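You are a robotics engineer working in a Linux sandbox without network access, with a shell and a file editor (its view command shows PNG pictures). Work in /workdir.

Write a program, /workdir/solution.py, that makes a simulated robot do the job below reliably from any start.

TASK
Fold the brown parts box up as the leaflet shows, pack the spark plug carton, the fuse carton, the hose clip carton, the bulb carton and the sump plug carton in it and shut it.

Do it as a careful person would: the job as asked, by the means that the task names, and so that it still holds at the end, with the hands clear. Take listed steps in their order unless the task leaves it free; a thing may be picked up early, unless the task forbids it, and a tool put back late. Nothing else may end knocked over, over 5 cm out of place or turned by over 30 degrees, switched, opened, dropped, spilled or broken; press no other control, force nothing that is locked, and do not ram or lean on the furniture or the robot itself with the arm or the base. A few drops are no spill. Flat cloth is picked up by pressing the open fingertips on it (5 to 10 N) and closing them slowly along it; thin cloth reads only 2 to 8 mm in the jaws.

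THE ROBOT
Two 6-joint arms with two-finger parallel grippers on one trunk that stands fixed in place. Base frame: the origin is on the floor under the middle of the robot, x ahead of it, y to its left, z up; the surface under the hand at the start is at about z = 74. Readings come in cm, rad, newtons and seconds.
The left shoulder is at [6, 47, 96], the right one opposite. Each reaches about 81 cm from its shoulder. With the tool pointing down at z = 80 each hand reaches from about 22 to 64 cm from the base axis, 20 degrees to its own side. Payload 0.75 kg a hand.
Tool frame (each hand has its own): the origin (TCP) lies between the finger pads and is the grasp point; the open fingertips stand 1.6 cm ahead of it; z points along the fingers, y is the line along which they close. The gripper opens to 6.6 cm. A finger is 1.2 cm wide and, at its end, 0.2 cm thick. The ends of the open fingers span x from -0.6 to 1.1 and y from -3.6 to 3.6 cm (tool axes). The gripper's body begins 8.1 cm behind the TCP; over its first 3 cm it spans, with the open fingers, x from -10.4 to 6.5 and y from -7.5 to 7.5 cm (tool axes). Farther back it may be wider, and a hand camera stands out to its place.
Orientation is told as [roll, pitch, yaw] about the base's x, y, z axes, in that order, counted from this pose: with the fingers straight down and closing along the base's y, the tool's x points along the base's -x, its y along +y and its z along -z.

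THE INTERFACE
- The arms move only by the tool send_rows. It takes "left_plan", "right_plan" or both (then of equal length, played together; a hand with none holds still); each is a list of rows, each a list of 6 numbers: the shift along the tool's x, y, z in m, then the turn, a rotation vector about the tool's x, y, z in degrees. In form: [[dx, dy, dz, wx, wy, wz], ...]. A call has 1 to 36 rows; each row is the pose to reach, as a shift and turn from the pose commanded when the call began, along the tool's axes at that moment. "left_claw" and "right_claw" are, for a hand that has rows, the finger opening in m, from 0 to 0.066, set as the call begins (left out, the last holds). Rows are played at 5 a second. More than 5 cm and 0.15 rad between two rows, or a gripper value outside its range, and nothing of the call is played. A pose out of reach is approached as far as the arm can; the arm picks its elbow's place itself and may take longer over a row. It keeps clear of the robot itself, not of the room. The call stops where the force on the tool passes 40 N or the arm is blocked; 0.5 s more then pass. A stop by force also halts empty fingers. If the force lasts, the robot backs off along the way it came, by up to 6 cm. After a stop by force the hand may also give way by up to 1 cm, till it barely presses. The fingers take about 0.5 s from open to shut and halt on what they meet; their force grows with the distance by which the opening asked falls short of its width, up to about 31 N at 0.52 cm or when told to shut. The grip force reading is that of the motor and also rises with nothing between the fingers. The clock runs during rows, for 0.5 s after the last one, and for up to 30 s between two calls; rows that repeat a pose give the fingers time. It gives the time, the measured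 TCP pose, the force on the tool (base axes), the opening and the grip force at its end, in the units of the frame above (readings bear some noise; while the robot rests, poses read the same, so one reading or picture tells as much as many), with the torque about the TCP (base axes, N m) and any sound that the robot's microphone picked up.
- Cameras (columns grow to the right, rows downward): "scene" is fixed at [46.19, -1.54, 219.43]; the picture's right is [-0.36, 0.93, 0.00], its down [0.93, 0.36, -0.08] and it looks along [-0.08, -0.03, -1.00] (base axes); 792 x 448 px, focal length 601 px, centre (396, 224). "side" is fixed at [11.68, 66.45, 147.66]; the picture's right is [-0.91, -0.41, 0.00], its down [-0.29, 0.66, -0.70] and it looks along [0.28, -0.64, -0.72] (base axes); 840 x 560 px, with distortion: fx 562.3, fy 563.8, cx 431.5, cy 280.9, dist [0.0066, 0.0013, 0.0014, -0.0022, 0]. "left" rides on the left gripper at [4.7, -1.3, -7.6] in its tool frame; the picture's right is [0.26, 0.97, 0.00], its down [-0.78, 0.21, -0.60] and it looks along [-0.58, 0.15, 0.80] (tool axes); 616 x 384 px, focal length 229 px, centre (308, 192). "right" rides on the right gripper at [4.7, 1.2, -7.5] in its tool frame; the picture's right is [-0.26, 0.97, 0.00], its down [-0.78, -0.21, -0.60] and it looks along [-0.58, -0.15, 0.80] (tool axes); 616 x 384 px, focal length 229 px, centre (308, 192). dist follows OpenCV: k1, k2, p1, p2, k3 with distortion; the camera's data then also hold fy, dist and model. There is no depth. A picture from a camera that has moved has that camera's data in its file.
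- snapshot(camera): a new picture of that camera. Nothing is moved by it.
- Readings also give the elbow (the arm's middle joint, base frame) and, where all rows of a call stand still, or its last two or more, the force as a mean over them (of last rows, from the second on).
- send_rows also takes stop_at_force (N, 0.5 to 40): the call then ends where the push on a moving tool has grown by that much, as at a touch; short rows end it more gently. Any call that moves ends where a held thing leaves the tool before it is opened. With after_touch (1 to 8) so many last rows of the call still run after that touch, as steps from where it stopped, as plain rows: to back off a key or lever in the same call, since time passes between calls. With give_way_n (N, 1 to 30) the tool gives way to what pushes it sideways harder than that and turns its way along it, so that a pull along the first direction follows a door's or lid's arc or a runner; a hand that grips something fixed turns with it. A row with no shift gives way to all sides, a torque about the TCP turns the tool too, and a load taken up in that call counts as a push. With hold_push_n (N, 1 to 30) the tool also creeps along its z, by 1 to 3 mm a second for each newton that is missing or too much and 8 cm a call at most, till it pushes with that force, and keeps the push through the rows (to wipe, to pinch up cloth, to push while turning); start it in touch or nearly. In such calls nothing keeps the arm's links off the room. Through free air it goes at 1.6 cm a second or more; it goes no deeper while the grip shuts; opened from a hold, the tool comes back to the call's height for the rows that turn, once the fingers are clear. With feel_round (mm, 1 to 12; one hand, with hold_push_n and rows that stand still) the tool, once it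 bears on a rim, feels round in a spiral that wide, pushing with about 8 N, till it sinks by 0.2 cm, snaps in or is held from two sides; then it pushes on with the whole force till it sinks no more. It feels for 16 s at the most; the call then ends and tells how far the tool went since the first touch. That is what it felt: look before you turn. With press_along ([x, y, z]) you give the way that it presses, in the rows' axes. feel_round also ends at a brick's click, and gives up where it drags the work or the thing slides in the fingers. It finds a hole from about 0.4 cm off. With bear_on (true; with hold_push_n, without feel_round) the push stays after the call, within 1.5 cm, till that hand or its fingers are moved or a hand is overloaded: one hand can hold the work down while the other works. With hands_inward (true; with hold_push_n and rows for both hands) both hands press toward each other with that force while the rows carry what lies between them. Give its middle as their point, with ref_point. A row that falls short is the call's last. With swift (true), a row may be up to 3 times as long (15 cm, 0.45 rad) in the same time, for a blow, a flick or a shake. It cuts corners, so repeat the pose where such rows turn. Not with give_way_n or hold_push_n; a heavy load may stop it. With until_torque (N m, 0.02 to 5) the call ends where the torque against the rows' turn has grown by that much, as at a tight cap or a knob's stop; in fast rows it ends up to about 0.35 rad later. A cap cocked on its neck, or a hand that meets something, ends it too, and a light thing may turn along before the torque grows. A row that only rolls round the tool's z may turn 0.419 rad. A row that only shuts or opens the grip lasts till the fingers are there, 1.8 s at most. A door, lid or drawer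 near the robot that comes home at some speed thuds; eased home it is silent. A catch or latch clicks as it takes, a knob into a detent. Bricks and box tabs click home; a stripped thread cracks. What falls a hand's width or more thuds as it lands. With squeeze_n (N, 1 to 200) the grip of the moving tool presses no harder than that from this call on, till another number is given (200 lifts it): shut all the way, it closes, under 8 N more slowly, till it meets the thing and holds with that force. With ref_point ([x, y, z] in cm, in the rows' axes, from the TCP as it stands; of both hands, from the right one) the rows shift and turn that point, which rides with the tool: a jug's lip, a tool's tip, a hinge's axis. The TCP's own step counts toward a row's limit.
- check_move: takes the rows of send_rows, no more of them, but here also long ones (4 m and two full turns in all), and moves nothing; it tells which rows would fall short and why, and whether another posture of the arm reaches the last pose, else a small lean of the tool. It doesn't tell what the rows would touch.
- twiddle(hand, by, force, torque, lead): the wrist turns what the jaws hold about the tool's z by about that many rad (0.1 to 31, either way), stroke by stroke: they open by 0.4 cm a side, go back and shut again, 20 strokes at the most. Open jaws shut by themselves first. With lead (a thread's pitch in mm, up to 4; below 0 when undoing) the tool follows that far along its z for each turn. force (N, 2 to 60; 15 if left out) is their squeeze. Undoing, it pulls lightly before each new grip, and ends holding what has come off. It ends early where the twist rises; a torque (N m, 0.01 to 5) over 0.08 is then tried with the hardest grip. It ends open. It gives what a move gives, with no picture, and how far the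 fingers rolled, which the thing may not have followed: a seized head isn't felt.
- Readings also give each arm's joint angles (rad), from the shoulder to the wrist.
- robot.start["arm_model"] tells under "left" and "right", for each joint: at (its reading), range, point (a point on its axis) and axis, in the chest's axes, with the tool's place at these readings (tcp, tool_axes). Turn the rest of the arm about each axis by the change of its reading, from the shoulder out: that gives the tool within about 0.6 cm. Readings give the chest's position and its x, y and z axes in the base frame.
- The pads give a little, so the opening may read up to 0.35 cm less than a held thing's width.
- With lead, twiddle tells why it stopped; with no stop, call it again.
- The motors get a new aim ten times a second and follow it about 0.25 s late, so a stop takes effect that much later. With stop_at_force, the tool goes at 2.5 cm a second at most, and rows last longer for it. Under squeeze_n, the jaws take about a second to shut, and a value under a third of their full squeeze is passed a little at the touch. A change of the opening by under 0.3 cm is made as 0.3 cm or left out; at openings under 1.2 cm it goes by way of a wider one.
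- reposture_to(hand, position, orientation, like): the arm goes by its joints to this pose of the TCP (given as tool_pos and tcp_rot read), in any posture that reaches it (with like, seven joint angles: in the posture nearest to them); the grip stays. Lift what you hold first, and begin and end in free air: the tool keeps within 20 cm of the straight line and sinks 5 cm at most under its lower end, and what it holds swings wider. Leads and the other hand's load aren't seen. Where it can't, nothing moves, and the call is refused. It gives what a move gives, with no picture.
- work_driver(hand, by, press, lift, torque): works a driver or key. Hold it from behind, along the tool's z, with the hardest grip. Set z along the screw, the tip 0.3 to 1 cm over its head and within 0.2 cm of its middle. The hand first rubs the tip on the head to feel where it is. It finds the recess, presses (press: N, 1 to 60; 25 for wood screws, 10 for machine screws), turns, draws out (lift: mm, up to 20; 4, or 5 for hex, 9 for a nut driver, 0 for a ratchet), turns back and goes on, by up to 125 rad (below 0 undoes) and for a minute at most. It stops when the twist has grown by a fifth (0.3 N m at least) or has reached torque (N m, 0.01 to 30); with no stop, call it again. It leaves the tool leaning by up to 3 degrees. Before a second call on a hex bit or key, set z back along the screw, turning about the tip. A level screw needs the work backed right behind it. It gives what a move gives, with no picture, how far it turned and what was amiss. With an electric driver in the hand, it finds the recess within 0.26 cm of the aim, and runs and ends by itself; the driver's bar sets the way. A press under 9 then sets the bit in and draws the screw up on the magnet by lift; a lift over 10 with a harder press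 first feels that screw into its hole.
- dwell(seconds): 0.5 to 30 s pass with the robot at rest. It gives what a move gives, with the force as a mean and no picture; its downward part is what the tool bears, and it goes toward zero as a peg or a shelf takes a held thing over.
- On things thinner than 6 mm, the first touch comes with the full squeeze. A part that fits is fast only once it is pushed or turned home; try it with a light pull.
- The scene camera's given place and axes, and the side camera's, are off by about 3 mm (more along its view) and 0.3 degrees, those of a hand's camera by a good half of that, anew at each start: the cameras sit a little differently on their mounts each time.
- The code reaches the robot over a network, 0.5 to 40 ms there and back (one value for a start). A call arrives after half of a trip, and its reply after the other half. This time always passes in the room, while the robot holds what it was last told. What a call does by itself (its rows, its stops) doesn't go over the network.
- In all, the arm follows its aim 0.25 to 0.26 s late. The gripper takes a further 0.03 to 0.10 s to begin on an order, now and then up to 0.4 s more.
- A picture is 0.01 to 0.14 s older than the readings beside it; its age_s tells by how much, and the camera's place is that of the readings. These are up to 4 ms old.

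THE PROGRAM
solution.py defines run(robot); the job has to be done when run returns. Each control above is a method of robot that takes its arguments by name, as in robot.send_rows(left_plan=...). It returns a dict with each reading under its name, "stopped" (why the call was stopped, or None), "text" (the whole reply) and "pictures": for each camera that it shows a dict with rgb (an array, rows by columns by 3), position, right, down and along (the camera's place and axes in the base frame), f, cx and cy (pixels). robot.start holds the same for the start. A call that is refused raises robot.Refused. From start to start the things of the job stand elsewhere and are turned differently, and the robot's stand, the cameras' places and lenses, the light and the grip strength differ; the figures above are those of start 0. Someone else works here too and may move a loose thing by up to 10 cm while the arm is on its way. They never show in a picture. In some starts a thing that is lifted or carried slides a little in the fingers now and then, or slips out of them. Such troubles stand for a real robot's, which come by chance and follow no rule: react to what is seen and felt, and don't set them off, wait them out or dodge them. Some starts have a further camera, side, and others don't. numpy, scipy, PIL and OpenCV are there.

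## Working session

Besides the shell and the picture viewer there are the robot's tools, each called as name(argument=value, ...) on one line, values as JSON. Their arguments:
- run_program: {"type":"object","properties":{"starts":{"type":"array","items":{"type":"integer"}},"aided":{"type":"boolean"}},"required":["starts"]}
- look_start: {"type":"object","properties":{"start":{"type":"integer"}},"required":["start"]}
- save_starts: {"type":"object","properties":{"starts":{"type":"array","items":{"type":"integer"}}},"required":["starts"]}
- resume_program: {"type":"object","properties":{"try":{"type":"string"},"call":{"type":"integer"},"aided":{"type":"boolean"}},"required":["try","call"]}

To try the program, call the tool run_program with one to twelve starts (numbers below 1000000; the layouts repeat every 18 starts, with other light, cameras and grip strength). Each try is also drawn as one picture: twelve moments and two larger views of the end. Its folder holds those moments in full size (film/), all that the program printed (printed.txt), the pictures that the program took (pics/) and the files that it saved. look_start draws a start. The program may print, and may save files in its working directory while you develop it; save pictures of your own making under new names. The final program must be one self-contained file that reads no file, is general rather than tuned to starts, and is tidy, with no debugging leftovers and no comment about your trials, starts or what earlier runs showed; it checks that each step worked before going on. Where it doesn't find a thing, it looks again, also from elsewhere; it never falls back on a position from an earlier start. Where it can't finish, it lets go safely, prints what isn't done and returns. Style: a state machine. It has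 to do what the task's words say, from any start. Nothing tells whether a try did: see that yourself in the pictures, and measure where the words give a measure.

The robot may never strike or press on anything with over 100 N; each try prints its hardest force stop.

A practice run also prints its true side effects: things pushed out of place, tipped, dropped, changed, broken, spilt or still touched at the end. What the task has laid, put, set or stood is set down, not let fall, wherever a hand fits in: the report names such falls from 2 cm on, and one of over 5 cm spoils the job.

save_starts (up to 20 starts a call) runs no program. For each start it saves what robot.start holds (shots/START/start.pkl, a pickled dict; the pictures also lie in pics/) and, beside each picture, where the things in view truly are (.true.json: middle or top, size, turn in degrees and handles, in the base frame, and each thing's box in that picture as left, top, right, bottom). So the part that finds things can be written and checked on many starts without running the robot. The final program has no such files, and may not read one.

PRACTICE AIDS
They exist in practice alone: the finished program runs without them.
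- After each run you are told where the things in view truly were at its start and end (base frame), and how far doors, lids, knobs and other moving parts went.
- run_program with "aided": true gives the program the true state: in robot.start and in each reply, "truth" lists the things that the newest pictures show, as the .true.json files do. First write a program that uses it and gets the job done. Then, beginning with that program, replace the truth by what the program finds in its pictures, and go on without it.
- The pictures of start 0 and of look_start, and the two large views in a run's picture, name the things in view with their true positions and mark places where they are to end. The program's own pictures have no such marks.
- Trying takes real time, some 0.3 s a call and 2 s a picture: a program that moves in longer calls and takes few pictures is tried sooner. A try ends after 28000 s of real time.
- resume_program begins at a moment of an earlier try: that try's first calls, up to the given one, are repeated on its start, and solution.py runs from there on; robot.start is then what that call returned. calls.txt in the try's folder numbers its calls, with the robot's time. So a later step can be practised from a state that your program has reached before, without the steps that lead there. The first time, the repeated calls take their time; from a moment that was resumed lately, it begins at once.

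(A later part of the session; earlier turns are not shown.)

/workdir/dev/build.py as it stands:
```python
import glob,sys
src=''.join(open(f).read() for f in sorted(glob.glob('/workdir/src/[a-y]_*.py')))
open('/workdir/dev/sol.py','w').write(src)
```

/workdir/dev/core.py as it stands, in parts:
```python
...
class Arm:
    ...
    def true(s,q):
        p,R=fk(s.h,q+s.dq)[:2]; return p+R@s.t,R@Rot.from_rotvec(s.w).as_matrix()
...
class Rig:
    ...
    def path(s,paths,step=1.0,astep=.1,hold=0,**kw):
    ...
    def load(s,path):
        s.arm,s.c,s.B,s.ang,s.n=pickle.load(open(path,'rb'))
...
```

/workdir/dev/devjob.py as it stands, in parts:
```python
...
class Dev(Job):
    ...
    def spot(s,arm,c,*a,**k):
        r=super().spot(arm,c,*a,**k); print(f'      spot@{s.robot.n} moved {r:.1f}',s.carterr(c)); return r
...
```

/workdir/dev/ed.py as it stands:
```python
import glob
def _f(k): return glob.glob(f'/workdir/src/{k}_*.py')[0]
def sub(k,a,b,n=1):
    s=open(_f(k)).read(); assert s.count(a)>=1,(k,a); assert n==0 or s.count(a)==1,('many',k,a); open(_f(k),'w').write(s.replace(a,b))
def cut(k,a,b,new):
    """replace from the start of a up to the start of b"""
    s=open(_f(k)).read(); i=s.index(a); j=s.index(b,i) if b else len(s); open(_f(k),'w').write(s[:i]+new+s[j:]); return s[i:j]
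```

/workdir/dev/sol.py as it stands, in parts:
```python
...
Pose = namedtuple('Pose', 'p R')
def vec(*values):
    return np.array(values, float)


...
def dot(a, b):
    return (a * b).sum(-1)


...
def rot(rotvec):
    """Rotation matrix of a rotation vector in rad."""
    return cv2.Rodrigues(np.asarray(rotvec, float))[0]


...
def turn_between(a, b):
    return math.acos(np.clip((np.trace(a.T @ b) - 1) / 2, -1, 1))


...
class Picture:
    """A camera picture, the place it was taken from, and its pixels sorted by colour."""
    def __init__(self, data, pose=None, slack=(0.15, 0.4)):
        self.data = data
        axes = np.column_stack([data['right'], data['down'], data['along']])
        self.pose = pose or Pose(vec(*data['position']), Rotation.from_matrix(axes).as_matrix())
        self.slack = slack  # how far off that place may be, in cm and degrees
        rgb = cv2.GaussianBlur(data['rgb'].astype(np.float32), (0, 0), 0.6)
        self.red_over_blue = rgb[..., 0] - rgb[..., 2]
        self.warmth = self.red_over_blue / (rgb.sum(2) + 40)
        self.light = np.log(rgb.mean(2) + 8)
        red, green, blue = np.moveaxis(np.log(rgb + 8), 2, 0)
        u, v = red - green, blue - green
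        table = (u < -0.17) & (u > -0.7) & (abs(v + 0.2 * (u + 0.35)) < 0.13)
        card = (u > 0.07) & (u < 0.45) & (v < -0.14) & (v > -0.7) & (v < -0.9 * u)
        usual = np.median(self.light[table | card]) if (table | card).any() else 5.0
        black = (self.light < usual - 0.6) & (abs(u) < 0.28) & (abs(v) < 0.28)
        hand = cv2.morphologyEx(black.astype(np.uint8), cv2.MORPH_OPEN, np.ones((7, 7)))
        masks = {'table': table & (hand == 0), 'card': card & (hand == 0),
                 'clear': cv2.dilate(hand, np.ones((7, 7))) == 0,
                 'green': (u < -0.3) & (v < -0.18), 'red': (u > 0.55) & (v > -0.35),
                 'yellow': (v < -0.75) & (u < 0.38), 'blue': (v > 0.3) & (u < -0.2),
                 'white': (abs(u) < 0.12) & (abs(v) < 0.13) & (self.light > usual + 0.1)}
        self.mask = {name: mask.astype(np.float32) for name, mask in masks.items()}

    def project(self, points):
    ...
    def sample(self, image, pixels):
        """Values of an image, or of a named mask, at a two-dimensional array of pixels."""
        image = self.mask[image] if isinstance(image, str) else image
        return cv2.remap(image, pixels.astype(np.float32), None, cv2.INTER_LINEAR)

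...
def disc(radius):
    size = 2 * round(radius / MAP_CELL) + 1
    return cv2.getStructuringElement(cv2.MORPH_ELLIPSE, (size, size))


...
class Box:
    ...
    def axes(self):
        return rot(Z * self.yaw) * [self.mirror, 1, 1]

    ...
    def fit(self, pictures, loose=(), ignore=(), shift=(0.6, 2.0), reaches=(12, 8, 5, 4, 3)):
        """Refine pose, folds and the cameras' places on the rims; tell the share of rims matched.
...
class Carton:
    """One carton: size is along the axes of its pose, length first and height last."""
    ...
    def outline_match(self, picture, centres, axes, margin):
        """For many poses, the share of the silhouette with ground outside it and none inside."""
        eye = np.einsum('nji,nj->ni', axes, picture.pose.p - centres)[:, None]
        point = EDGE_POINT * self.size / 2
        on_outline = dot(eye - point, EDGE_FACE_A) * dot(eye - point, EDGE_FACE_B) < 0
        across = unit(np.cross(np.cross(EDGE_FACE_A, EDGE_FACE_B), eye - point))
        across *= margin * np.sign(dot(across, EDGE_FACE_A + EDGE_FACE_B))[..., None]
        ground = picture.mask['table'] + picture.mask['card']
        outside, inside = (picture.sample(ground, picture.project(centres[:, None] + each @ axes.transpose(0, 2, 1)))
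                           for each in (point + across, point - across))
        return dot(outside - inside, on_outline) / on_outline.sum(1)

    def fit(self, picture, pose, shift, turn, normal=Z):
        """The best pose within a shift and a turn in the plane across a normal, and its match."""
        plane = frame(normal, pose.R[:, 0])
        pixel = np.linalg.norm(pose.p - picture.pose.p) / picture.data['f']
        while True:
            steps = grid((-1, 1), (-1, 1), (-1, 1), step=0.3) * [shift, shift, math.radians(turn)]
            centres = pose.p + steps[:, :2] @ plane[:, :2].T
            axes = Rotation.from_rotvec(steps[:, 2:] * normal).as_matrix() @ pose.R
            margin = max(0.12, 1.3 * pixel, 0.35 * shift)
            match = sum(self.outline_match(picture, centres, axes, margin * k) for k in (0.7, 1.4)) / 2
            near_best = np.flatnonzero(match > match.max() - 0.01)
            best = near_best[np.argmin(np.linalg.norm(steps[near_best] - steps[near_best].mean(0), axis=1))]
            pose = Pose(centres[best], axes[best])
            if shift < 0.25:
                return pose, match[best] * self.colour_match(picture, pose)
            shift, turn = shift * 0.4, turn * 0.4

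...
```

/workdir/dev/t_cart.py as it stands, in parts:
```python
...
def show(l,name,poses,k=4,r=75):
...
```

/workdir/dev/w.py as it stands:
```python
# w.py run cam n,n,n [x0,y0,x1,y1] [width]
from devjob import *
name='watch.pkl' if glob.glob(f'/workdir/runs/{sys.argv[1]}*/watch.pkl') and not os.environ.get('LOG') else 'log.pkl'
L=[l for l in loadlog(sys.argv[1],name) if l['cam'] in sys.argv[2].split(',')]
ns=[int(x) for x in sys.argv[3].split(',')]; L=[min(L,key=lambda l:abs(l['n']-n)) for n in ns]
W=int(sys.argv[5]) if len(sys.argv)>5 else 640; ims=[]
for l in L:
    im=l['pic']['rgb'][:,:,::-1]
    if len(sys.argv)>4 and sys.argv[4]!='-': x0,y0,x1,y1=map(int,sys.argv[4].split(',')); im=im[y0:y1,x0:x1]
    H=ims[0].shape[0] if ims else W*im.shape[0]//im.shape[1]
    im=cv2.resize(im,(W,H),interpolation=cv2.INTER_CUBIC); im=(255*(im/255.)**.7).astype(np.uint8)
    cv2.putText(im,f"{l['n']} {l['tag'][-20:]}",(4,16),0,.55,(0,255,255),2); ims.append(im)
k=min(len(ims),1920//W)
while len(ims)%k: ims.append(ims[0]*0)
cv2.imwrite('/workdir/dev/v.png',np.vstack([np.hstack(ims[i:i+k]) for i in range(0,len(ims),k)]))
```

View /workdir/dev/v.png

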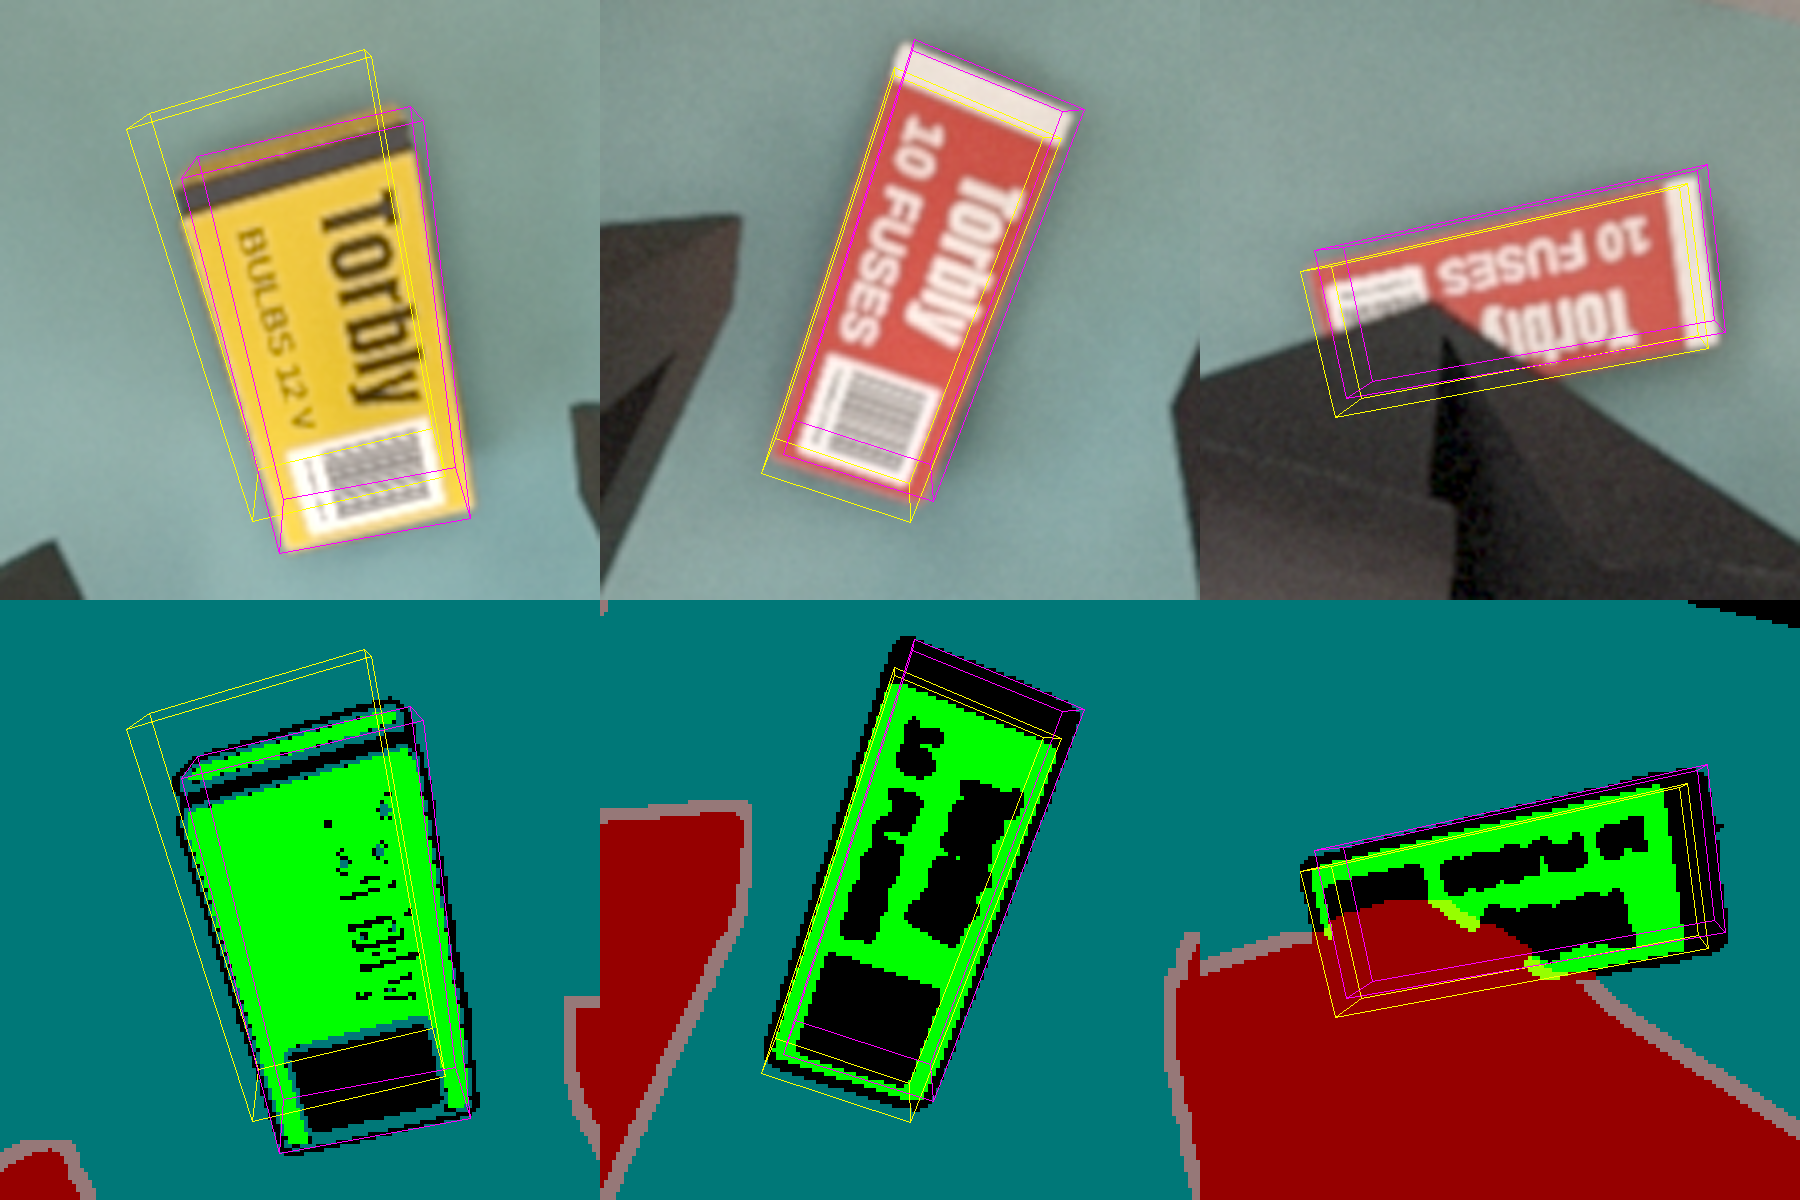

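```bash
cd /workdir/dev; cat > mk_cart.py <<'E'
from devjob import *
D=[]
for d in sorted(glob.glob('/workdir/runs/06[57]_start*')):
    run=os.path.basename(d); L=[]
    f=open(d+'/log.pkl','rb')
    while True:
        try: L.append(pickle.load(f))
        except EOFError: break
    by={l['n']:l for l in L}
    for line in open(d+'/out.txt'):
        m=re.match(r' *spot@(\d+) moved ([\d.]+) ([a-z ]+) \[',line)
        if m:
            l=by[int(m[1])]
            if l['cam']=='scene': l=by[int(m[1])-1]
            if m[3]+' carton' in l['fresh']:
                D.append(dict(run=run,n=l['n'],tag=l['tag'],name=m[3],pic=l['pic'],pose=l['pose'],t=l['T'][m[3]+' carton'],c=[c for c in l['cartons'] if c.name==m[3]][0]))
pickle.dump(D,open('cart.pkl','wb')); print(len(D))
E
python mk_cart.py
cat > t_cart2.py <<'E'
from devjob import *
from multiprocessing import Pool
D=pickle.load(open('cart.pkl','rb'))
def one(d):
    p=Picture(d['pic'],Pose(*d['pose'])); t=d['t']; c=Carton(d['name']); true=Pose(vec(*t['centre']),rot(Z*math.radians(t['yaw'])))
    f,m=c.fit(p,true,1.5,20); e=np.linalg.norm(f.p-true.p); a=math.degrees(turn_between(f.R,true.R))
    c.size=c.size[[0,2,1]]; g,m2=c.fit(p,Pose(true.p+Z*(c.size[2]-c.size[1])/2,true.R),1.5,20)
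    c.size=c.size[[0,2,1]]; _,m3=c.fit(p,Pose(true.p+true.R[:,0]*3.5,true.R),1.5,20)
    return m,m2,e,a,m3,true.p[2]>75.27
if __name__=='__main__':
    R=np.array(Pool(4).map(one,D))
    for inbox in (0,1):
        r=R[R[:,5]==inbox]; print('in box' if inbox else 'bench',len(r))
        print(' match pct',np.percentile(r[:,0],[0,2,5,10,25,50]),' side-flat',np.percentile(r[:,1]-r[:,0],[50,90,97,100]),'err',np.percentile(r[:,2],[50,90,100]),'ang',np.percentile(r[:,3],[50,90,100]),'wrong',np.percentile(r[:,4],[50,90,100]))
    for i in np.argsort(R[:,0])[:8]: print(i,D[i]['run'],D[i]['n'],D[i]['tag'],D[i]['name'],R[i])
E
nproc; time python t_cart2.py
```

```text
350
2
bench 279
 match pct [0.26 0.46 0.47 0.49 0.66 0.78]  side-flat [-0.17  0.    0.07  0.25] err [0.52 0.92 1.38] ang [0.8  1.94 4.  ] wrong [0.33 0.43 0.71]
in box 71
 match pct [0.42 0.46 0.48 0.51 0.58 0.67]  side-flat [-0.15  0.    0.05  0.31] err [0.46 0.86 1.42] ang [1.03 2.86 5.37] wrong [0.26 0.41 0.68]
341 067_start7 726 pack_carton/transfer bulb [0.26 0.22 0.54 2.4  0.   0.  ]
131 067_start10 598 transfer/set_down fuse [0.42 0.62 0.6  3.09 0.48 1.  ]
306 067_start3 711 set_aside/transfer bulb [0.45 0.31 0.85 0.11 0.45 0.  ]
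267 067_start3 562 set_aside/transfer bulb [0.45 0.31 0.76 0.8  0.43 0.  ]
283 067_start3 626 set_aside/transfer bulb [0.45 0.35 0.88 0.11 0.43 0.  ]
269 067_start3 568 set_aside/transfer bulb [0.45 0.33 0.7  0.8  0.41 0.  ]
93 065_start5 625 transfer/set_down sump plug [0.46 0.43 0.2  5.37 0.19 1.  ]
343 067_start7 744 transfer/set_down bulb [0.46 0.52 0.66 2.86 0.27 1.  ]
real	0m45.718s
user	1m28.844s
sys	0m0.868s
```

```bash
cd /workdir/dev; cat > e1.py <<'E'
from ed import *
sub('b',"""        self.mask = {name: mask.astype(np.float32) for name, mask in masks.items()}
""","""        masks['ground'] = cv2.dilate((masks['table'] | masks['card']).astype(np.uint8), disc(0.5))
        self.mask = {name: mask.astype(np.float32) for name, mask in masks.items()}
""")
cut('b',"        ground = picture.mask['table'] + picture.mask['card']\n","    def fit(self, picture, pose, shift","""        outside, inside = (picture.project(centres[:, None] + each @ axes.transpose(0, 2, 1))
                           for each in (point + across, point - across))
        seen = on_outline * picture.sample('clear', outside)
        contrast = picture.sample('ground', outside) - picture.sample('ground', inside)
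        return dot(contrast, seen) / np.maximum(seen.sum(1), 0.8 * on_outline.sum(1))

""")
sub('b',"margin = max(0.12, 1.3 * pixel, 0.35 * shift)","margin = max(0.17, 1.3 * pixel, 0.35 * shift)")
E
python e1.py; python build.py; python t_cart2.py
```

```text
bench 279
 match pct [0.36 0.66 0.67 0.68 0.79 0.93]  side-flat [-0.28  0.    0.    0.12] err [0.51 1.57 1.61] ang [0.57 1.26 3.09] wrong [0.44 0.68 0.98]
in box 71
 match pct [0.56 0.58 0.63 0.65 0.74 0.84]  side-flat [-0.29  0.    0.    0.39] err [0.51 0.91 1.25] ang [0.57 1.71 5.83] wrong [0.37 0.54 0.71]
341 067_start7 726 pack_carton/transfer bulb [0.36 0.3  0.47 3.09 0.   0.  ]
131 067_start10 598 transfer/set_down fuse [0.56 0.79 0.67 1.71 0.36 1.  ]
322 067_start6 629 transfer/set_down hose clip [0.57 0.53 1.25 1.26 0.54 1.  ]
130 067_start10 582 pack_carton/transfer fuse [0.61 1.   0.68 5.83 0.32 1.  ]
159 067_start12 44 set_aside/transfer fuse [0.62 0.47 0.63 0.57 0.4  0.  ]
210 067_start14 662 transfer/set_down hose clip [0.63 0.54 0.84 1.94 0.71 1.  ]
124 065_start9 615 transfer/set_down sump plug [0.63 0.4  0.74 2.63 0.39 1.  ]
340 067_start7 719 transfer/set_down hose clip [0.63 0.41 0.66 0.11 0.54 1.  ]
```

```bash
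cd /workdir/dev; cat > t_cart3.py <<'E'
from t_cart2 import *
from t_cart import show
if __name__=='__main__':
    R=np.array(Pool(2).map(one,D)); pickle.dump(R,open('cartR.pkl','wb'))
    o=np.argsort(-R[:,2]); 
    seen=set(); ims=[]
    for i in o[:60]:
        d=D[i]; key=(d['run'],d['name'])
        if key in seen: continue
        seen.add(key); print(i,d['run'],d['n'],d['tag'],d['name'],R[i],d['t']['centre'])
        if len(ims)<5:
            p=Picture(d['pic'],Pose(*d['pose'])); t=d['t']; c=Carton(d['name']); true=Pose(vec(*t['centre']),rot(Z*math.radians(t['yaw']))); f,m=c.fit(p,true,1.5,20)
            ims.append(show(dict(d,T={d['name']+' carton':t}),d['name'],[(f,c.size,(255,0,255))],k=2,r=90)[0])
    cv2.imwrite('v.png',np.hstack(ims))
E
python t_cart3.py; grep -n "fuse" ../runs/067_start10/out.txt | cut -c1-150
```

```text
291 067_start3 650 set_aside/transfer bulb [0.68 0.4  1.61 0.11 0.68 0.  ] [30.3, -42.7, 75.1]
213 067_start14 693 pack_carton/transfer sump plug [0.98 0.48 1.45 0.34 0.98 0.  ] [56.4, -46.1, 75.1]
204 067_start14 557 transfer/set_down bulb [0.8  0.37 1.27 1.71 0.35 0.  ] [34.9, -46.6, 75.1]
322 067_start6 629 transfer/set_down hose clip [0.57 0.53 1.25 1.26 0.54 1.  ] [41.1, 0.2, 76.6]
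155 067_start11 706 transfer/set_down bulb [0.68 0.5  1.24 0.34 0.   1.  ] [36.1, -1.1, 75.4]
72 065_start4 589 pack_carton/transfer bulb [0.84 0.47 1.19 0.11 0.35 0.  ] [31.3, -48.9, 75.1]
3 065_start0 74 transfer/set_down fuse [0.91 0.76 1.13 0.11 0.41 0.  ] [56.5, 33.2, 75.0]
74 065_start4 608 pack_carton/transfer sump plug [1.   0.49 1.12 0.11 0.32 0.  ] [42.6, -40.3, 75.1]
5 065_start0 92 transfer/set_down hose clip [0.88 0.61 1.09 1.26 0.7  0.  ] [42.8, 41.6, 75.2]
1 065_start0 52 transfer/set_down spark plug [0.9  0.9  1.06 1.26 0.34 0.  ] [30.9, 43.6, 75.1]
6:       fuse [63.77 34.36 75.  ] [7.  2.8 2. ] err [-0.53  0.06  0.  ] 2 tilt 0
102:  pack_carton['fuse'] @569 t=804
103:    transfer['fuse'] @569 t=804
104:      spot@572 moved 0.6 fuse [63.45 34.06 75.4 ] [7.  2.  2.8] err [-0.85 -0.24  0.4 ] 0 tilt 0
105:    transfer['fuse'] @579 t=818
106:      spot@582 moved 0.3 fuse [63.18 33.86 75.4 ] [7.  2.  2.8] err [-0.52 -0.34  0.  ] -1 tilt 90
107:      set_down['fuse'] @588 t=835
108:      spot@598 moved 0.2 fuse [31.44  5.66 75.7 ] [7.  2.  2.8] err [-0.56 -0.24  0.  ] 0 tilt 90
```

View /workdir/dev/v.png

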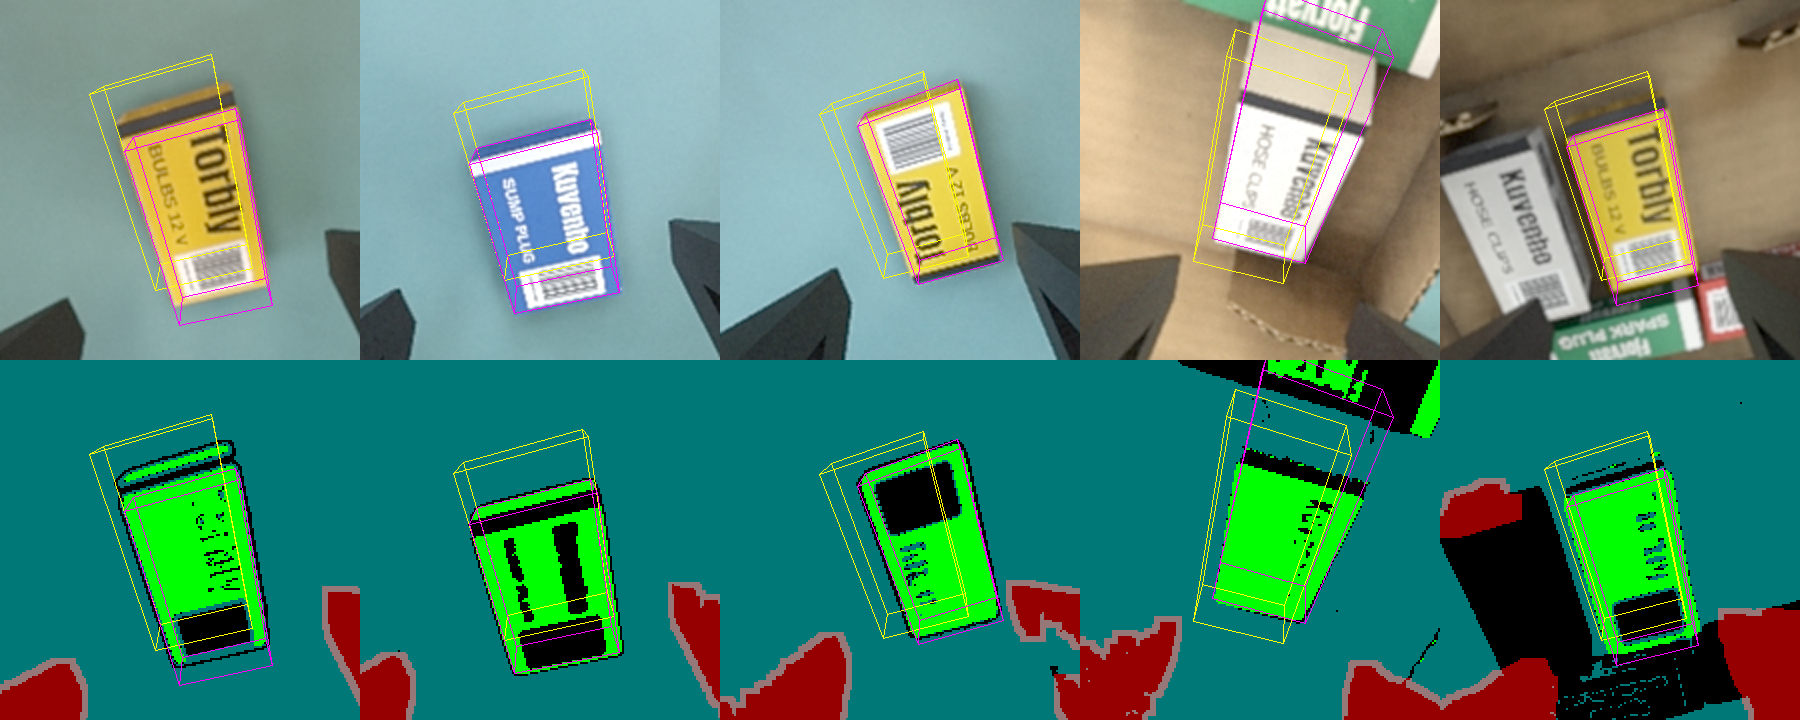

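```bash
cd /workdir/dev; cat > e1.py <<'E'
from ed import *
sub('b',"""        masks['ground'] = cv2.dilate((masks['table'] | masks['card']).astype(np.uint8), disc(0.5))
""","""        broad_card = cv2.morphologyEx(masks['card'].astype(np.uint8), cv2.MORPH_OPEN, np.ones((5, 5)))
        masks['ground'] = cv2.dilate(broad_card | masks['table'], disc(0.5))
""")
E
python e1.py; python build.py; python t_cart2.py; sed -n '/^pack /,$p' ../runs/067_start6/out.txt | cut -c1-150 | head -40
```

```text
bench 279
 match pct [0.49 0.77 0.83 0.86 0.92 0.98]  side-flat [-0.35  0.    0.    0.12] err [0.47 0.88 1.45] ang [0.34 1.26 2.17] wrong [0.44 0.57 0.98]
in box 71
 match pct [0.47 0.58 0.61 0.68 0.74 0.8 ]  side-flat [-0.2   0.    0.05  0.39] err [0.5  0.89 1.25] ang [0.8  1.71 5.83] wrong [0.39 0.53 0.71]
131 067_start10 598 transfer/set_down fuse [0.47 0.8  0.67 0.11 0.35 1.  ]
341 067_start7 726 pack_carton/transfer bulb [0.49 0.47 0.28 0.34 0.   0.  ]
322 067_start6 629 transfer/set_down hose clip [0.57 0.53 1.25 1.26 0.53 1.  ]
130 067_start10 582 pack_carton/transfer fuse [0.61 1.   0.68 5.83 0.32 1.  ]
39 065_start1 637 transfer/set_down sump plug [0.61 0.66 0.01 0.34 0.   1.  ]
124 065_start9 615 transfer/set_down sump plug [0.62 0.4  0.74 2.63 0.39 1.  ]
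159 067_start12 44 set_aside/transfer fuse [0.62 0.47 0.63 0.57 0.4  0.  ]
340 067_start7 719 transfer/set_down hose clip [0.64 0.47 0.49 0.11 0.56 1.  ]
pack @560 t=804
  pack_carton['spark plug'] @560 t=804
    transfer['spark plug'] @560 t=804
      spot@565 moved 0.1 spark plug [49.88 36.09 75.15] [9.  2.3 2.3] err [-0.02  0.69  0.05] 1 tilt 0
      set_down['spark plug'] @574 t=826
      spot@583 moved 0.3 spark plug [40.09  5.13 75.45] [9.  2.3 2.3] err [0.19 0.43 0.05] 0 tilt 0
      look@585 box [36.54  2.34] 181.4 err [0.34 0.34] 0.4 top=85(92.6) lid=0(13.1) near front ear=83(89.6) far front ear=83(89.6)
  pack_carton['fuse'] @585 t=837
    transfer['fuse'] @585 t=837
      spot@588 moved 0.0 fuse [29.93 41.95 75.  ] [7.  2.8 2. ] err [-0.17  0.15  0.  ] 0 tilt 0
      set_down['fuse'] @596 t=853
      spot@605 moved 0.1 fuse [31.67  4.69 75.3 ] [7.  2.8 2. ] err [0.27 0.29 0.  ] 0 tilt 0
      look@607 box [36.52  2.38] 181.5 err [0.32 0.38] 0.5 top=85(92.6) lid=0(13.1) near front ear=82(89.6) far front ear=82(89.6)
  pack_carton['hose clip'] @607 t=864
    transfer['hose clip'] @607 t=864
      spot@610 moved 0.1 hose clip [60.01 40.53 75.2 ] [6.5 3.4 2.4] err [0.01 0.73 0.  ] -0 tilt 0
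      set_down['hose clip'] @619 t=882
      spot@630 moved 0.7 hose clip [42.12  0.42 75.2 ] [6.5 3.4 2.4] err [ 1.02  0.22 -1.4 ] -7 tilt 21
      look@632 box [36.57  2.39] 181.4 err [0.37 0.39] 0.4 top=85(92.6) near front ear=82(89.6)
  pack_carton['bulb'] @632 t=894
    transfer['bulb'] @632 t=894
      spot@637 moved 0.5 bulb [ 58.48 -42.68  75.1 ] [6.  3.4 2.2] err [0.68 0.22 0.  ] 2 tilt 0
      set_down['bulb'] @646 t=926
      spot@656 moved 0.1 bulb [36.88 -0.13 75.4 ] [6.  3.4 2.2] err [0.58 0.17 0.  ] -0 tilt 0
      look@658 box [36.58  2.31] 181.3 err [0.38 0.31] 0.3 top=85(92.6) far front ear=82(89.6)
  pack_carton['sump plug'] @658 t=937
    transfer['sump plug'] @658 t=937
      spot@662 moved 0.3 sump plug [ 24.87 -59.7   75.1 ] [5.5 4.  2.2] err [ 0.97 -0.    0.  ] 1 tilt 0
      set_down['sump plug'] @669 t=967
      spot@679 moved 0.0 sump plug [31.66 -0.39 75.4 ] [5.5 4.  2.2] err [0.56 0.11 0.  ] 1 tilt 0
      look@681 box [36.57  2.37] 181.3 err [0.37 0.37] 0.3 top=85(92.6) near front ear=82(89.6) far front ear=82(89.6)
shut @681 t=977
  close_lid @683 t=986
      look@710 box [36.71  2.67] 182.0 err [0.41 0.37] 1.0 top=85(92.2) lid=90(92.8) near front ear=82(89.6) far front ear=83(89.6)
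The box is folded, packed and shut.
end @714 t=1049 real 2116 cpu 42
```

```bash
cd /workdir/runs; for d in 067_start12 067_start15; do grep -B4 -A16 "Could not pack" $d/out.txt | cut -c1-150; done; echo; awk '$1>=247 && $1<=262' 067_start16/trace.txt | cut -c1-170; grep -h "tilt [1-9]" 06[57]*/out.txt | cut -c1-140
```

```text
  pack_carton['spark plug'] @609 t=868
    transfer['spark plug'] @609 t=868
      spot@614 moved 0.3 spark plug [39.12 42.13 75.15] [9.  2.3 2.3] err [0.32 0.03 0.05] -1 tilt 0
   !! call 620 stopped: stopped in row 4 (left hand): the held thing left the tool; the commanded pose is now the measured one | clock: 885.7 left_too
Could not pack the cartons: stopped in row 4 (left hand): the held thing left the tool; the commanded pose is now the measured one
come_clear @620 t=886
take_stock['PACK'] @629 t=897
      look@630 box [36.06  2.44] 181.9 err [0.36 0.14] -1.1 lid=0(14.4)
       spark plug [40.2  41.6  75.15] [9.  2.3 2.3] err [0.7  0.2  0.05] -0 tilt 90
       fuse [50.35 36.   75.  ] [7.  2.8 2. ] err [ 0.75 -0.    0.  ] 2 tilt 0
       hose clip [60.32 34.18 75.2 ] [6.5 3.4 2.4] err [0.82 0.08 0.  ] -1 tilt 0
       bulb [ 45.73 -37.94  75.1 ] [6.  3.4 2.2] err [0.13 0.06 0.  ] -2 tilt 0
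       sump plug [ 37.88 -44.14  75.1 ] [5.5 4.  2.2] err [ 0.08 -0.14  0.  ] -2 tilt 0
      look@634 box [36.05  2.43] 181.9 err [0.35 0.13] -1.1 lid=0(14.4)
pack @634 t=904
  pack_carton['spark plug'] @634 t=904
    transfer['spark plug'] @634 t=904
      spot@637 moved 0.3 spark plug [39.92 41.41 75.15] [9.  2.3 2.3] err [0.42 0.01 0.05] -1 tilt 90
      set_down['spark plug'] @645 t=920
      spot@655 moved 0.3 spark plug [39.94  5.53 75.45] [9.  2.3 2.3] err [0.34 0.03 0.05] -0 tilt 90
      look@657 box [36.05  2.46] 181.9 err [0.35 0.16] -1.1 lid=0(14.4)
  pack_carton['sump plug'] @726 t=1022
    transfer['sump plug'] @726 t=1022
      spot@730 moved 0.0 sump plug [ 57.91 -32.17  75.1 ] [5.5 4.  2.2] err [0.31 0.03 0.  ] -2 tilt 0
   !! call 735 stopped: stopped in row 7 (right hand): the held thing left the tool; the commanded pose is now the measured one | clock: 1036.6 left_t
Could not pack the cartons: stopped in row 7 (right hand): the held thing left the tool; the commanded pose is now the measured one
come_clear @735 t=1037
take_stock['PACK'] @743 t=1048
      look@744 box [36.51  2.99] 179.7 err [ 0.31 -0.11] -0.3 top=85(93.6)
       spark plug [40.36  5.33 75.45] [9.  2.3 2.3] err [ 0.16 -0.37  0.05] -1 tilt 0
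       fuse [31.91  5.67 75.3 ] [7.  2.8 2. ] err [0.31 0.07 0.  ] -0 tilt 0
       hose clip [41.49  0.34 75.5 ] [6.5 3.4 2.4] err [ 0.19 -0.26  0.  ] -1 tilt 0
       bulb [36.72  0.45 75.4 ] [6.  3.4 2.2] err [ 0.32 -0.25  0.  ] -2 tilt 0
       sump plug [ 57.91 -32.21  75.1 ] [5.5 4.  2.2] err [ 0.21 -0.31  0.  ] -1 tilt 0
      look@748 box [36.5   3.02] 179.7 err [ 0.3  -0.08] -0.3 top=84(93.6)
pack @748 t=1054
  pack_carton['sump plug'] @748 t=1054
    transfer['sump plug'] @748 t=1054
      spot@753 moved 0.3 sump plug [ 58.02 -31.88  75.1 ] [5.5 4.  2.2] err [0.32 0.02 0.  ] -1 tilt 0
      set_down['sump plug'] @762 t=1080
      spot@772 moved 0.4 sump plug [31.3   0.19 75.1 ] [5.5 4.  2.2] err [ 0.1  -0.31 -0.3 ] 2 tilt 0
      look@774 box [36.49  2.98] 179.7 err [ 0.29 -0.12] -0.3 top=84(93.6)

248 401 set_aside/transfer l rows 9 goal [ 13.86 -27.67   9.05] off [-0.07 -0.08 -0.09] F [-1.11  1.99 -1.2 ] push [0. 0. 0.] gap 5.0
249 402 set_aside/transfer l rows 3 goal [ 13.86 -27.67   9.05] off [ 0.04 -0.13 -0.14] F [-0.7 -0.2 -0.1] push [0. 0. 0.] gap 5.0
251 404 set_aside/transfer l rows 4 goal [ 14.03 -27.55   4.65] off [ 0.09  0.01 -0.11] F [-1.4   0.69  1.3 ] push [0. 0. 0.] gap 5.0
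252 405 set_aside/transfer l rows 5 goal [ 14.03 -27.55   2.05] off [ 0.12 -0.03 -0.03] F [-0.4  0.3  0.9] push [0. 0. 0.] gap 5.0
253 407 set_aside/transfer l rows 5 goal [ 14.03 -27.55   2.05] off [ 0.14 -0.06 -0.06] F [-0.7 -0.1  6.1] push [0. 0. 0.] gap 2.7
254 408 set_aside/transfer l rows 2 goal [ 14.03 -27.55   7.  ] off [ 0.02  0.04 -0.12] F [-0.3 -0.  -1.8] push [0. 0. 0.] gap 2.7
255 410 set_aside/transfer l rows 7 goal [ 12.76 -48.25   9.05] off [ 0.18  0.01 -0.11] F [-1.9   0.59 -0.4 ] push [0. 0. 0.] gap 2.7
256 411 set_aside/transfer l rows 3 goal [ 12.76 -48.25   9.05] off [ 0.17  0.01 -0.09] F [-2.31  0.99 -1.5 ] push [0. 0. 0.] gap 2.7
258 413 transfer/set_down l rows 5 goal [ 12.78 -48.29   4.07] off [ 0.26 -0.04  0.02] F [ 0.  -0.3  0.8] push [0. 0. 0.] gap 2.7
259 414 transfer/set_down l rows 2 goal [ 12.78 -48.29   4.07] off [-0.33  0.03  0.  ] F [ 1.4  -0.49  0.4 ] push [0. 0. 0.] gap 2.7
260 415 transfer/set_down l rows 2 goal [ 12.78 -48.29   4.07] off [ 0.05 -0.01 -0.  ] F [-1.1   0.29 -1.5 ] push [0. 0. 0.] gap 2.7
261 417 transfer/set_down l rows 8 goal [ 12.78 -48.29   1.27] off [ 0.06 -0.03  0.69] F [0.3 0.8 6. ] push [0. 0. 0.] gap 2.7
262 418 come_clear l rows 3 goal [ 12.84 -48.31   7.  ] off [0.08 0.05 0.19] F [-0.1  0.3 -1.9] push [0. 0. 0.] gap 2.7
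      spot@582 moved 0.3 fuse [63.18 33.86 75.4 ] [7.  2.  2.8] err [-0.52 -0.34  0.  ] -1 tilt 90
      spot@598 moved 0.2 fuse [31.44  5.66 75.7 ] [7.  2.  2.8] err [-0.56 -0.24  0.  ] 0 tilt 90
       spark plug [40.2  41.6  75.15] [9.  2.3 2.3] err [0.7  0.2  0.05] -0 tilt 90
      spot@637 moved 0.3 spark plug [39.92 41.41 75.15] [9.  2.3 2.3] err [0.42 0.01 0.05] -1 tilt 90
      spot@655 moved 0.3 spark plug [39.94  5.53 75.45] [9.  2.3 2.3] err [0.34 0.03 0.05] -0 tilt 90
      spot@45 moved 6.0 spark plug [62.56  9.96 75.15] [9.  2.3 2.3] err [-0.44 -0.04  0.05] 0 tilt 90
      spot@48 moved 0.1 spark plug [62.56  9.88 75.15] [9.  2.3 2.3] err [-0.44 -0.12  0.05] -2 tilt 90
      spot@57 moved 5.9 spark plug [62.08 12.02 75.15] [9.  2.3 2.3] err [-0.42 -0.08  0.05] -1 tilt 180
      spot@60 moved 0.2 spark plug [62.23 11.95 75.15] [9.  2.3 2.3] err [-0.27 -0.15  0.05] -1 tilt 180
      spot@71 moved 6.2 spark plug [60.58 12.75 75.15] [9.  2.3 2.3] err [-0.32 -0.15  0.05] -0 tilt 90
      spot@74 moved 0.0 spark plug [60.6  12.73 75.15] [9.  2.3 2.3] err [-0.3  -0.17  0.05] -0 tilt 90
      spot@97 moved 6.2 spark plug [59.61 16.06 75.15] [9.  2.3 2.3] err [-0.39 -0.04  0.05] -1 tilt 90
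      spot@100 moved 0.1 spark plug [59.7  16.03 75.15] [9.  2.3 2.3] err [-0.3  -0.07  0.05] -1 tilt 90
      spot@111 moved 6.2 spark plug [58.92 17.72 75.15] [9.  2.3 2.3] err [-0.28  0.02  0.05] -1 tilt 180
      spot@114 moved 0.1 spark plug [58.95 17.6  75.15] [9.  2.3 2.3] err [-0.25 -0.1   0.05] -1 tilt 180
      spot@123 moved 3.8 spark plug [59.42 21.79 75.15] [9.  2.3 2.3] err [-0.28 -0.11  0.05] -1 tilt 90
      spot@126 moved 0.2 spark plug [59.56 21.72 75.15] [9.  2.3 2.3] err [-0.14 -0.18  0.05] -1 tilt 90
      spot@142 moved 0.3 spark plug [60.1  34.26 75.15] [9.  2.3 2.3] err [-0.1  -0.14  0.05] -1 tilt 90
       spark plug [60.22 34.32 75.15] [9.  2.3 2.3] err [ 0.02 -0.08  0.05] -1 tilt 90
       spark plug [60.27 34.28 75.15] [9.  2.3 2.3] err [ 0.07 -0.12  0.05] -1 tilt 90
      spot@630 moved 0.7 hose clip [42.12  0.42 75.2 ] [6.5 3.4 2.4] err [ 1.02  0.22 -1.4 ] -7 tilt 21
```

```bash
cd /workdir/dev; awk '$1>=612 && $1<=630' ../runs/067_start6/trace.txt | cut -c1-150; grep -h "^61[89] \|^620 " ../runs/067_start12/trace.txt | cut -c1-150;  grep -h "^73[345] " ../runs/067_start15/trace.txt | cut -c1-150; grep -h "^6[345] " ../runs/065_start6/trace.txt | cut -c1-150; LOG=1 python w.py 067_start6 left 620,629,631 - 640
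```

```text
612 871 pack_carton/transfer l rows 2 goal [-24.45 -37.51   5.09] off [ 0.52  0.27 -0.34] F [ 3.09 -0.28  0.9 ] push [0. 0. 0.] gap 5.59
613 872 pack_carton/transfer l rows 2 goal [-24.45 -37.51   5.09] off [ 0.   -0.23 -0.06] F [2.21 0.24 1.5 ] push [0. 0. 0.] gap 5.59
614 873 pack_carton/transfer l rows 2 goal [-24.45 -37.51   5.09] off [-0.02  0.09 -0.07] F [-4.71 -0.28 -2.3 ] push [0. 0. 0.] gap 5.59
615 874 pack_carton/transfer l rows 5 goal [-24.45 -37.51   2.49] off [ 0.04  0.06 -0.03] F [0.6  0.08 1.  ] push [0. 0. 0.] gap 5.59
616 876 pack_carton/transfer l rows 5 goal [-24.45 -37.51   2.49] off [ 0.04  0.11 -0.01] F [3.01 0.42 1.5 ] push [0. 0. 0.] gap 3.32
617 878 pack_carton/transfer l rows 4 goal [-24.45 -37.51  10.01] off [ 0.09 -0.02  0.01] F [-0.7  -0.18 -2.  ] push [0. 0. 0.] gap 3.32
618 881 pack_carton/transfer l rows 14 goal [-5.    2.53 10.01] off [0.42 0.24 0.34] F [ 1.85 -1.95  0.  ] push [0. 0. 0.] gap 3.32
619 882 pack_carton/transfer l rows 3 goal [-5.    2.53  9.79] off [0.36 0.19 0.3 ] F [ 1.57 -1.24  0.4 ] push [0. 0. 0.] gap 3.32
621 884 transfer/set_down l rows 4 goal [-5.    1.45  5.47] off [ 0.25 -0.06  0.41] F [0.61 0.38 0.1 ] push [0. 0. 0.] gap 3.32
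622 884 transfer/set_down l rows 2 goal [-5.    1.45  5.47] off [-0.01 -0.12 -0.49] F [ 3.7 -3.8  1.3] push [0. 0. 0.] gap 3.32
623 885 transfer/set_down l rows 2 goal [-5.    1.45  5.47] off [-0.13 -0.06 -0.43] F [-2.81  3.77 -2.  ] push [0. 0. 0.] gap 3.32
624 886 transfer/set_down l rows 2 goal [-5.    1.45  5.47] off [ 0.06 -0.19 -0.2 ] F [-1.96  1.65 -1.8 ] push [0. 0. 0.] gap 3.32
625 888 transfer/set_down l rows 8 goal [-5.    1.45  2.67] off [0.01 0.51 1.06] F [0.71 0.28 7.4 ] push [0. 0. 0.] gap 3.3
626 891 transfer/set_down l rows 4 goal [-5.    1.45  2.67] off [-0.05  0.43  1.03] F [ 0.2  -0.01  0.7 ] push [0. 0. 0.] gap 4.0
627 892 transfer/set_down l rows 4 goal [-5.    1.45  5.17] off [0.18 0.1  0.18] F [ 0.21  0.19 -1.  ] push [0. 0. 0.] gap 4.0
628 894 transfer/set_down l rows 4 goal [-5.    1.45 11.17] off [0.23 0.02 0.28] F [ 0.08 -0.6  -0.5 ] push [0. 0. 0.] gap 4.0
618 883 pack_carton/transfer l rows 5 goal [ -4.63 -39.74   2.35] off [ 0.14  0.07 -0.05] F [-0.71 -0.18  1.  ] push [0. 0. 0.] gap 4.47
619 884 pack_carton/transfer l rows 5 goal [ -4.63 -39.74   2.35] off [ 0.23  0.05 -0.15] F [ 1.04 -1.84  3.7 ] push [0. 0. 0.] gap 2.2
620 886 pack_carton/transfer l rows 4 goal [ -4.63 -39.74  10.  ] off [ 0.14  0.04 -0.02] F [-0.14 -1.3  -2.1 ] push [0. 0. 0.] gap 0.0
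733 1033 pack_carton/transfer r rows 5 goal [-21.79  35.06   2.25] off [ 0.27 -0.22  0.2 ] F [-0.8 -0.7  1.3] push [0. 0. 0.] gap 6.21
734 1035 pack_carton/transfer r rows 5 goal [-21.79  35.06   2.25] off [ 0.31 -0.21  0.1 ] F [0.2 0.4 3.3] push [0. 0. 0.] gap 3.89
735 1037 pack_carton/transfer r rows 9 goal [-21.79  35.06  21.75] off [ 0.33 -0.4  -5.63] F [ 0.5  0.  -2. ] push [0. 0. 0.] gap 0.0
63 113 set_aside/transfer l rows 5 goal [  4.86 -34.95   2.05] off [ 0.07 -0.03  0.11] F [ 0.41 -0.96  3.  ] push [0. 0. 0.] gap 2.72
64 114 set_aside/transfer l rows 2 goal [  4.86 -34.95   7.  ] off [-0.09 -0.08  0.06] F [ 0.01 -0.1  -2.4 ] push [0. 0. 0.] gap 1.73
65 114 set_aside/transfer l rows 28 goal [ 14.38 -41.47   9.05] off [-9.56  6.36 -1.96] F [ 0.19  0.12 -1.2 ] push [0. 0. 0.] gap 0.0
```

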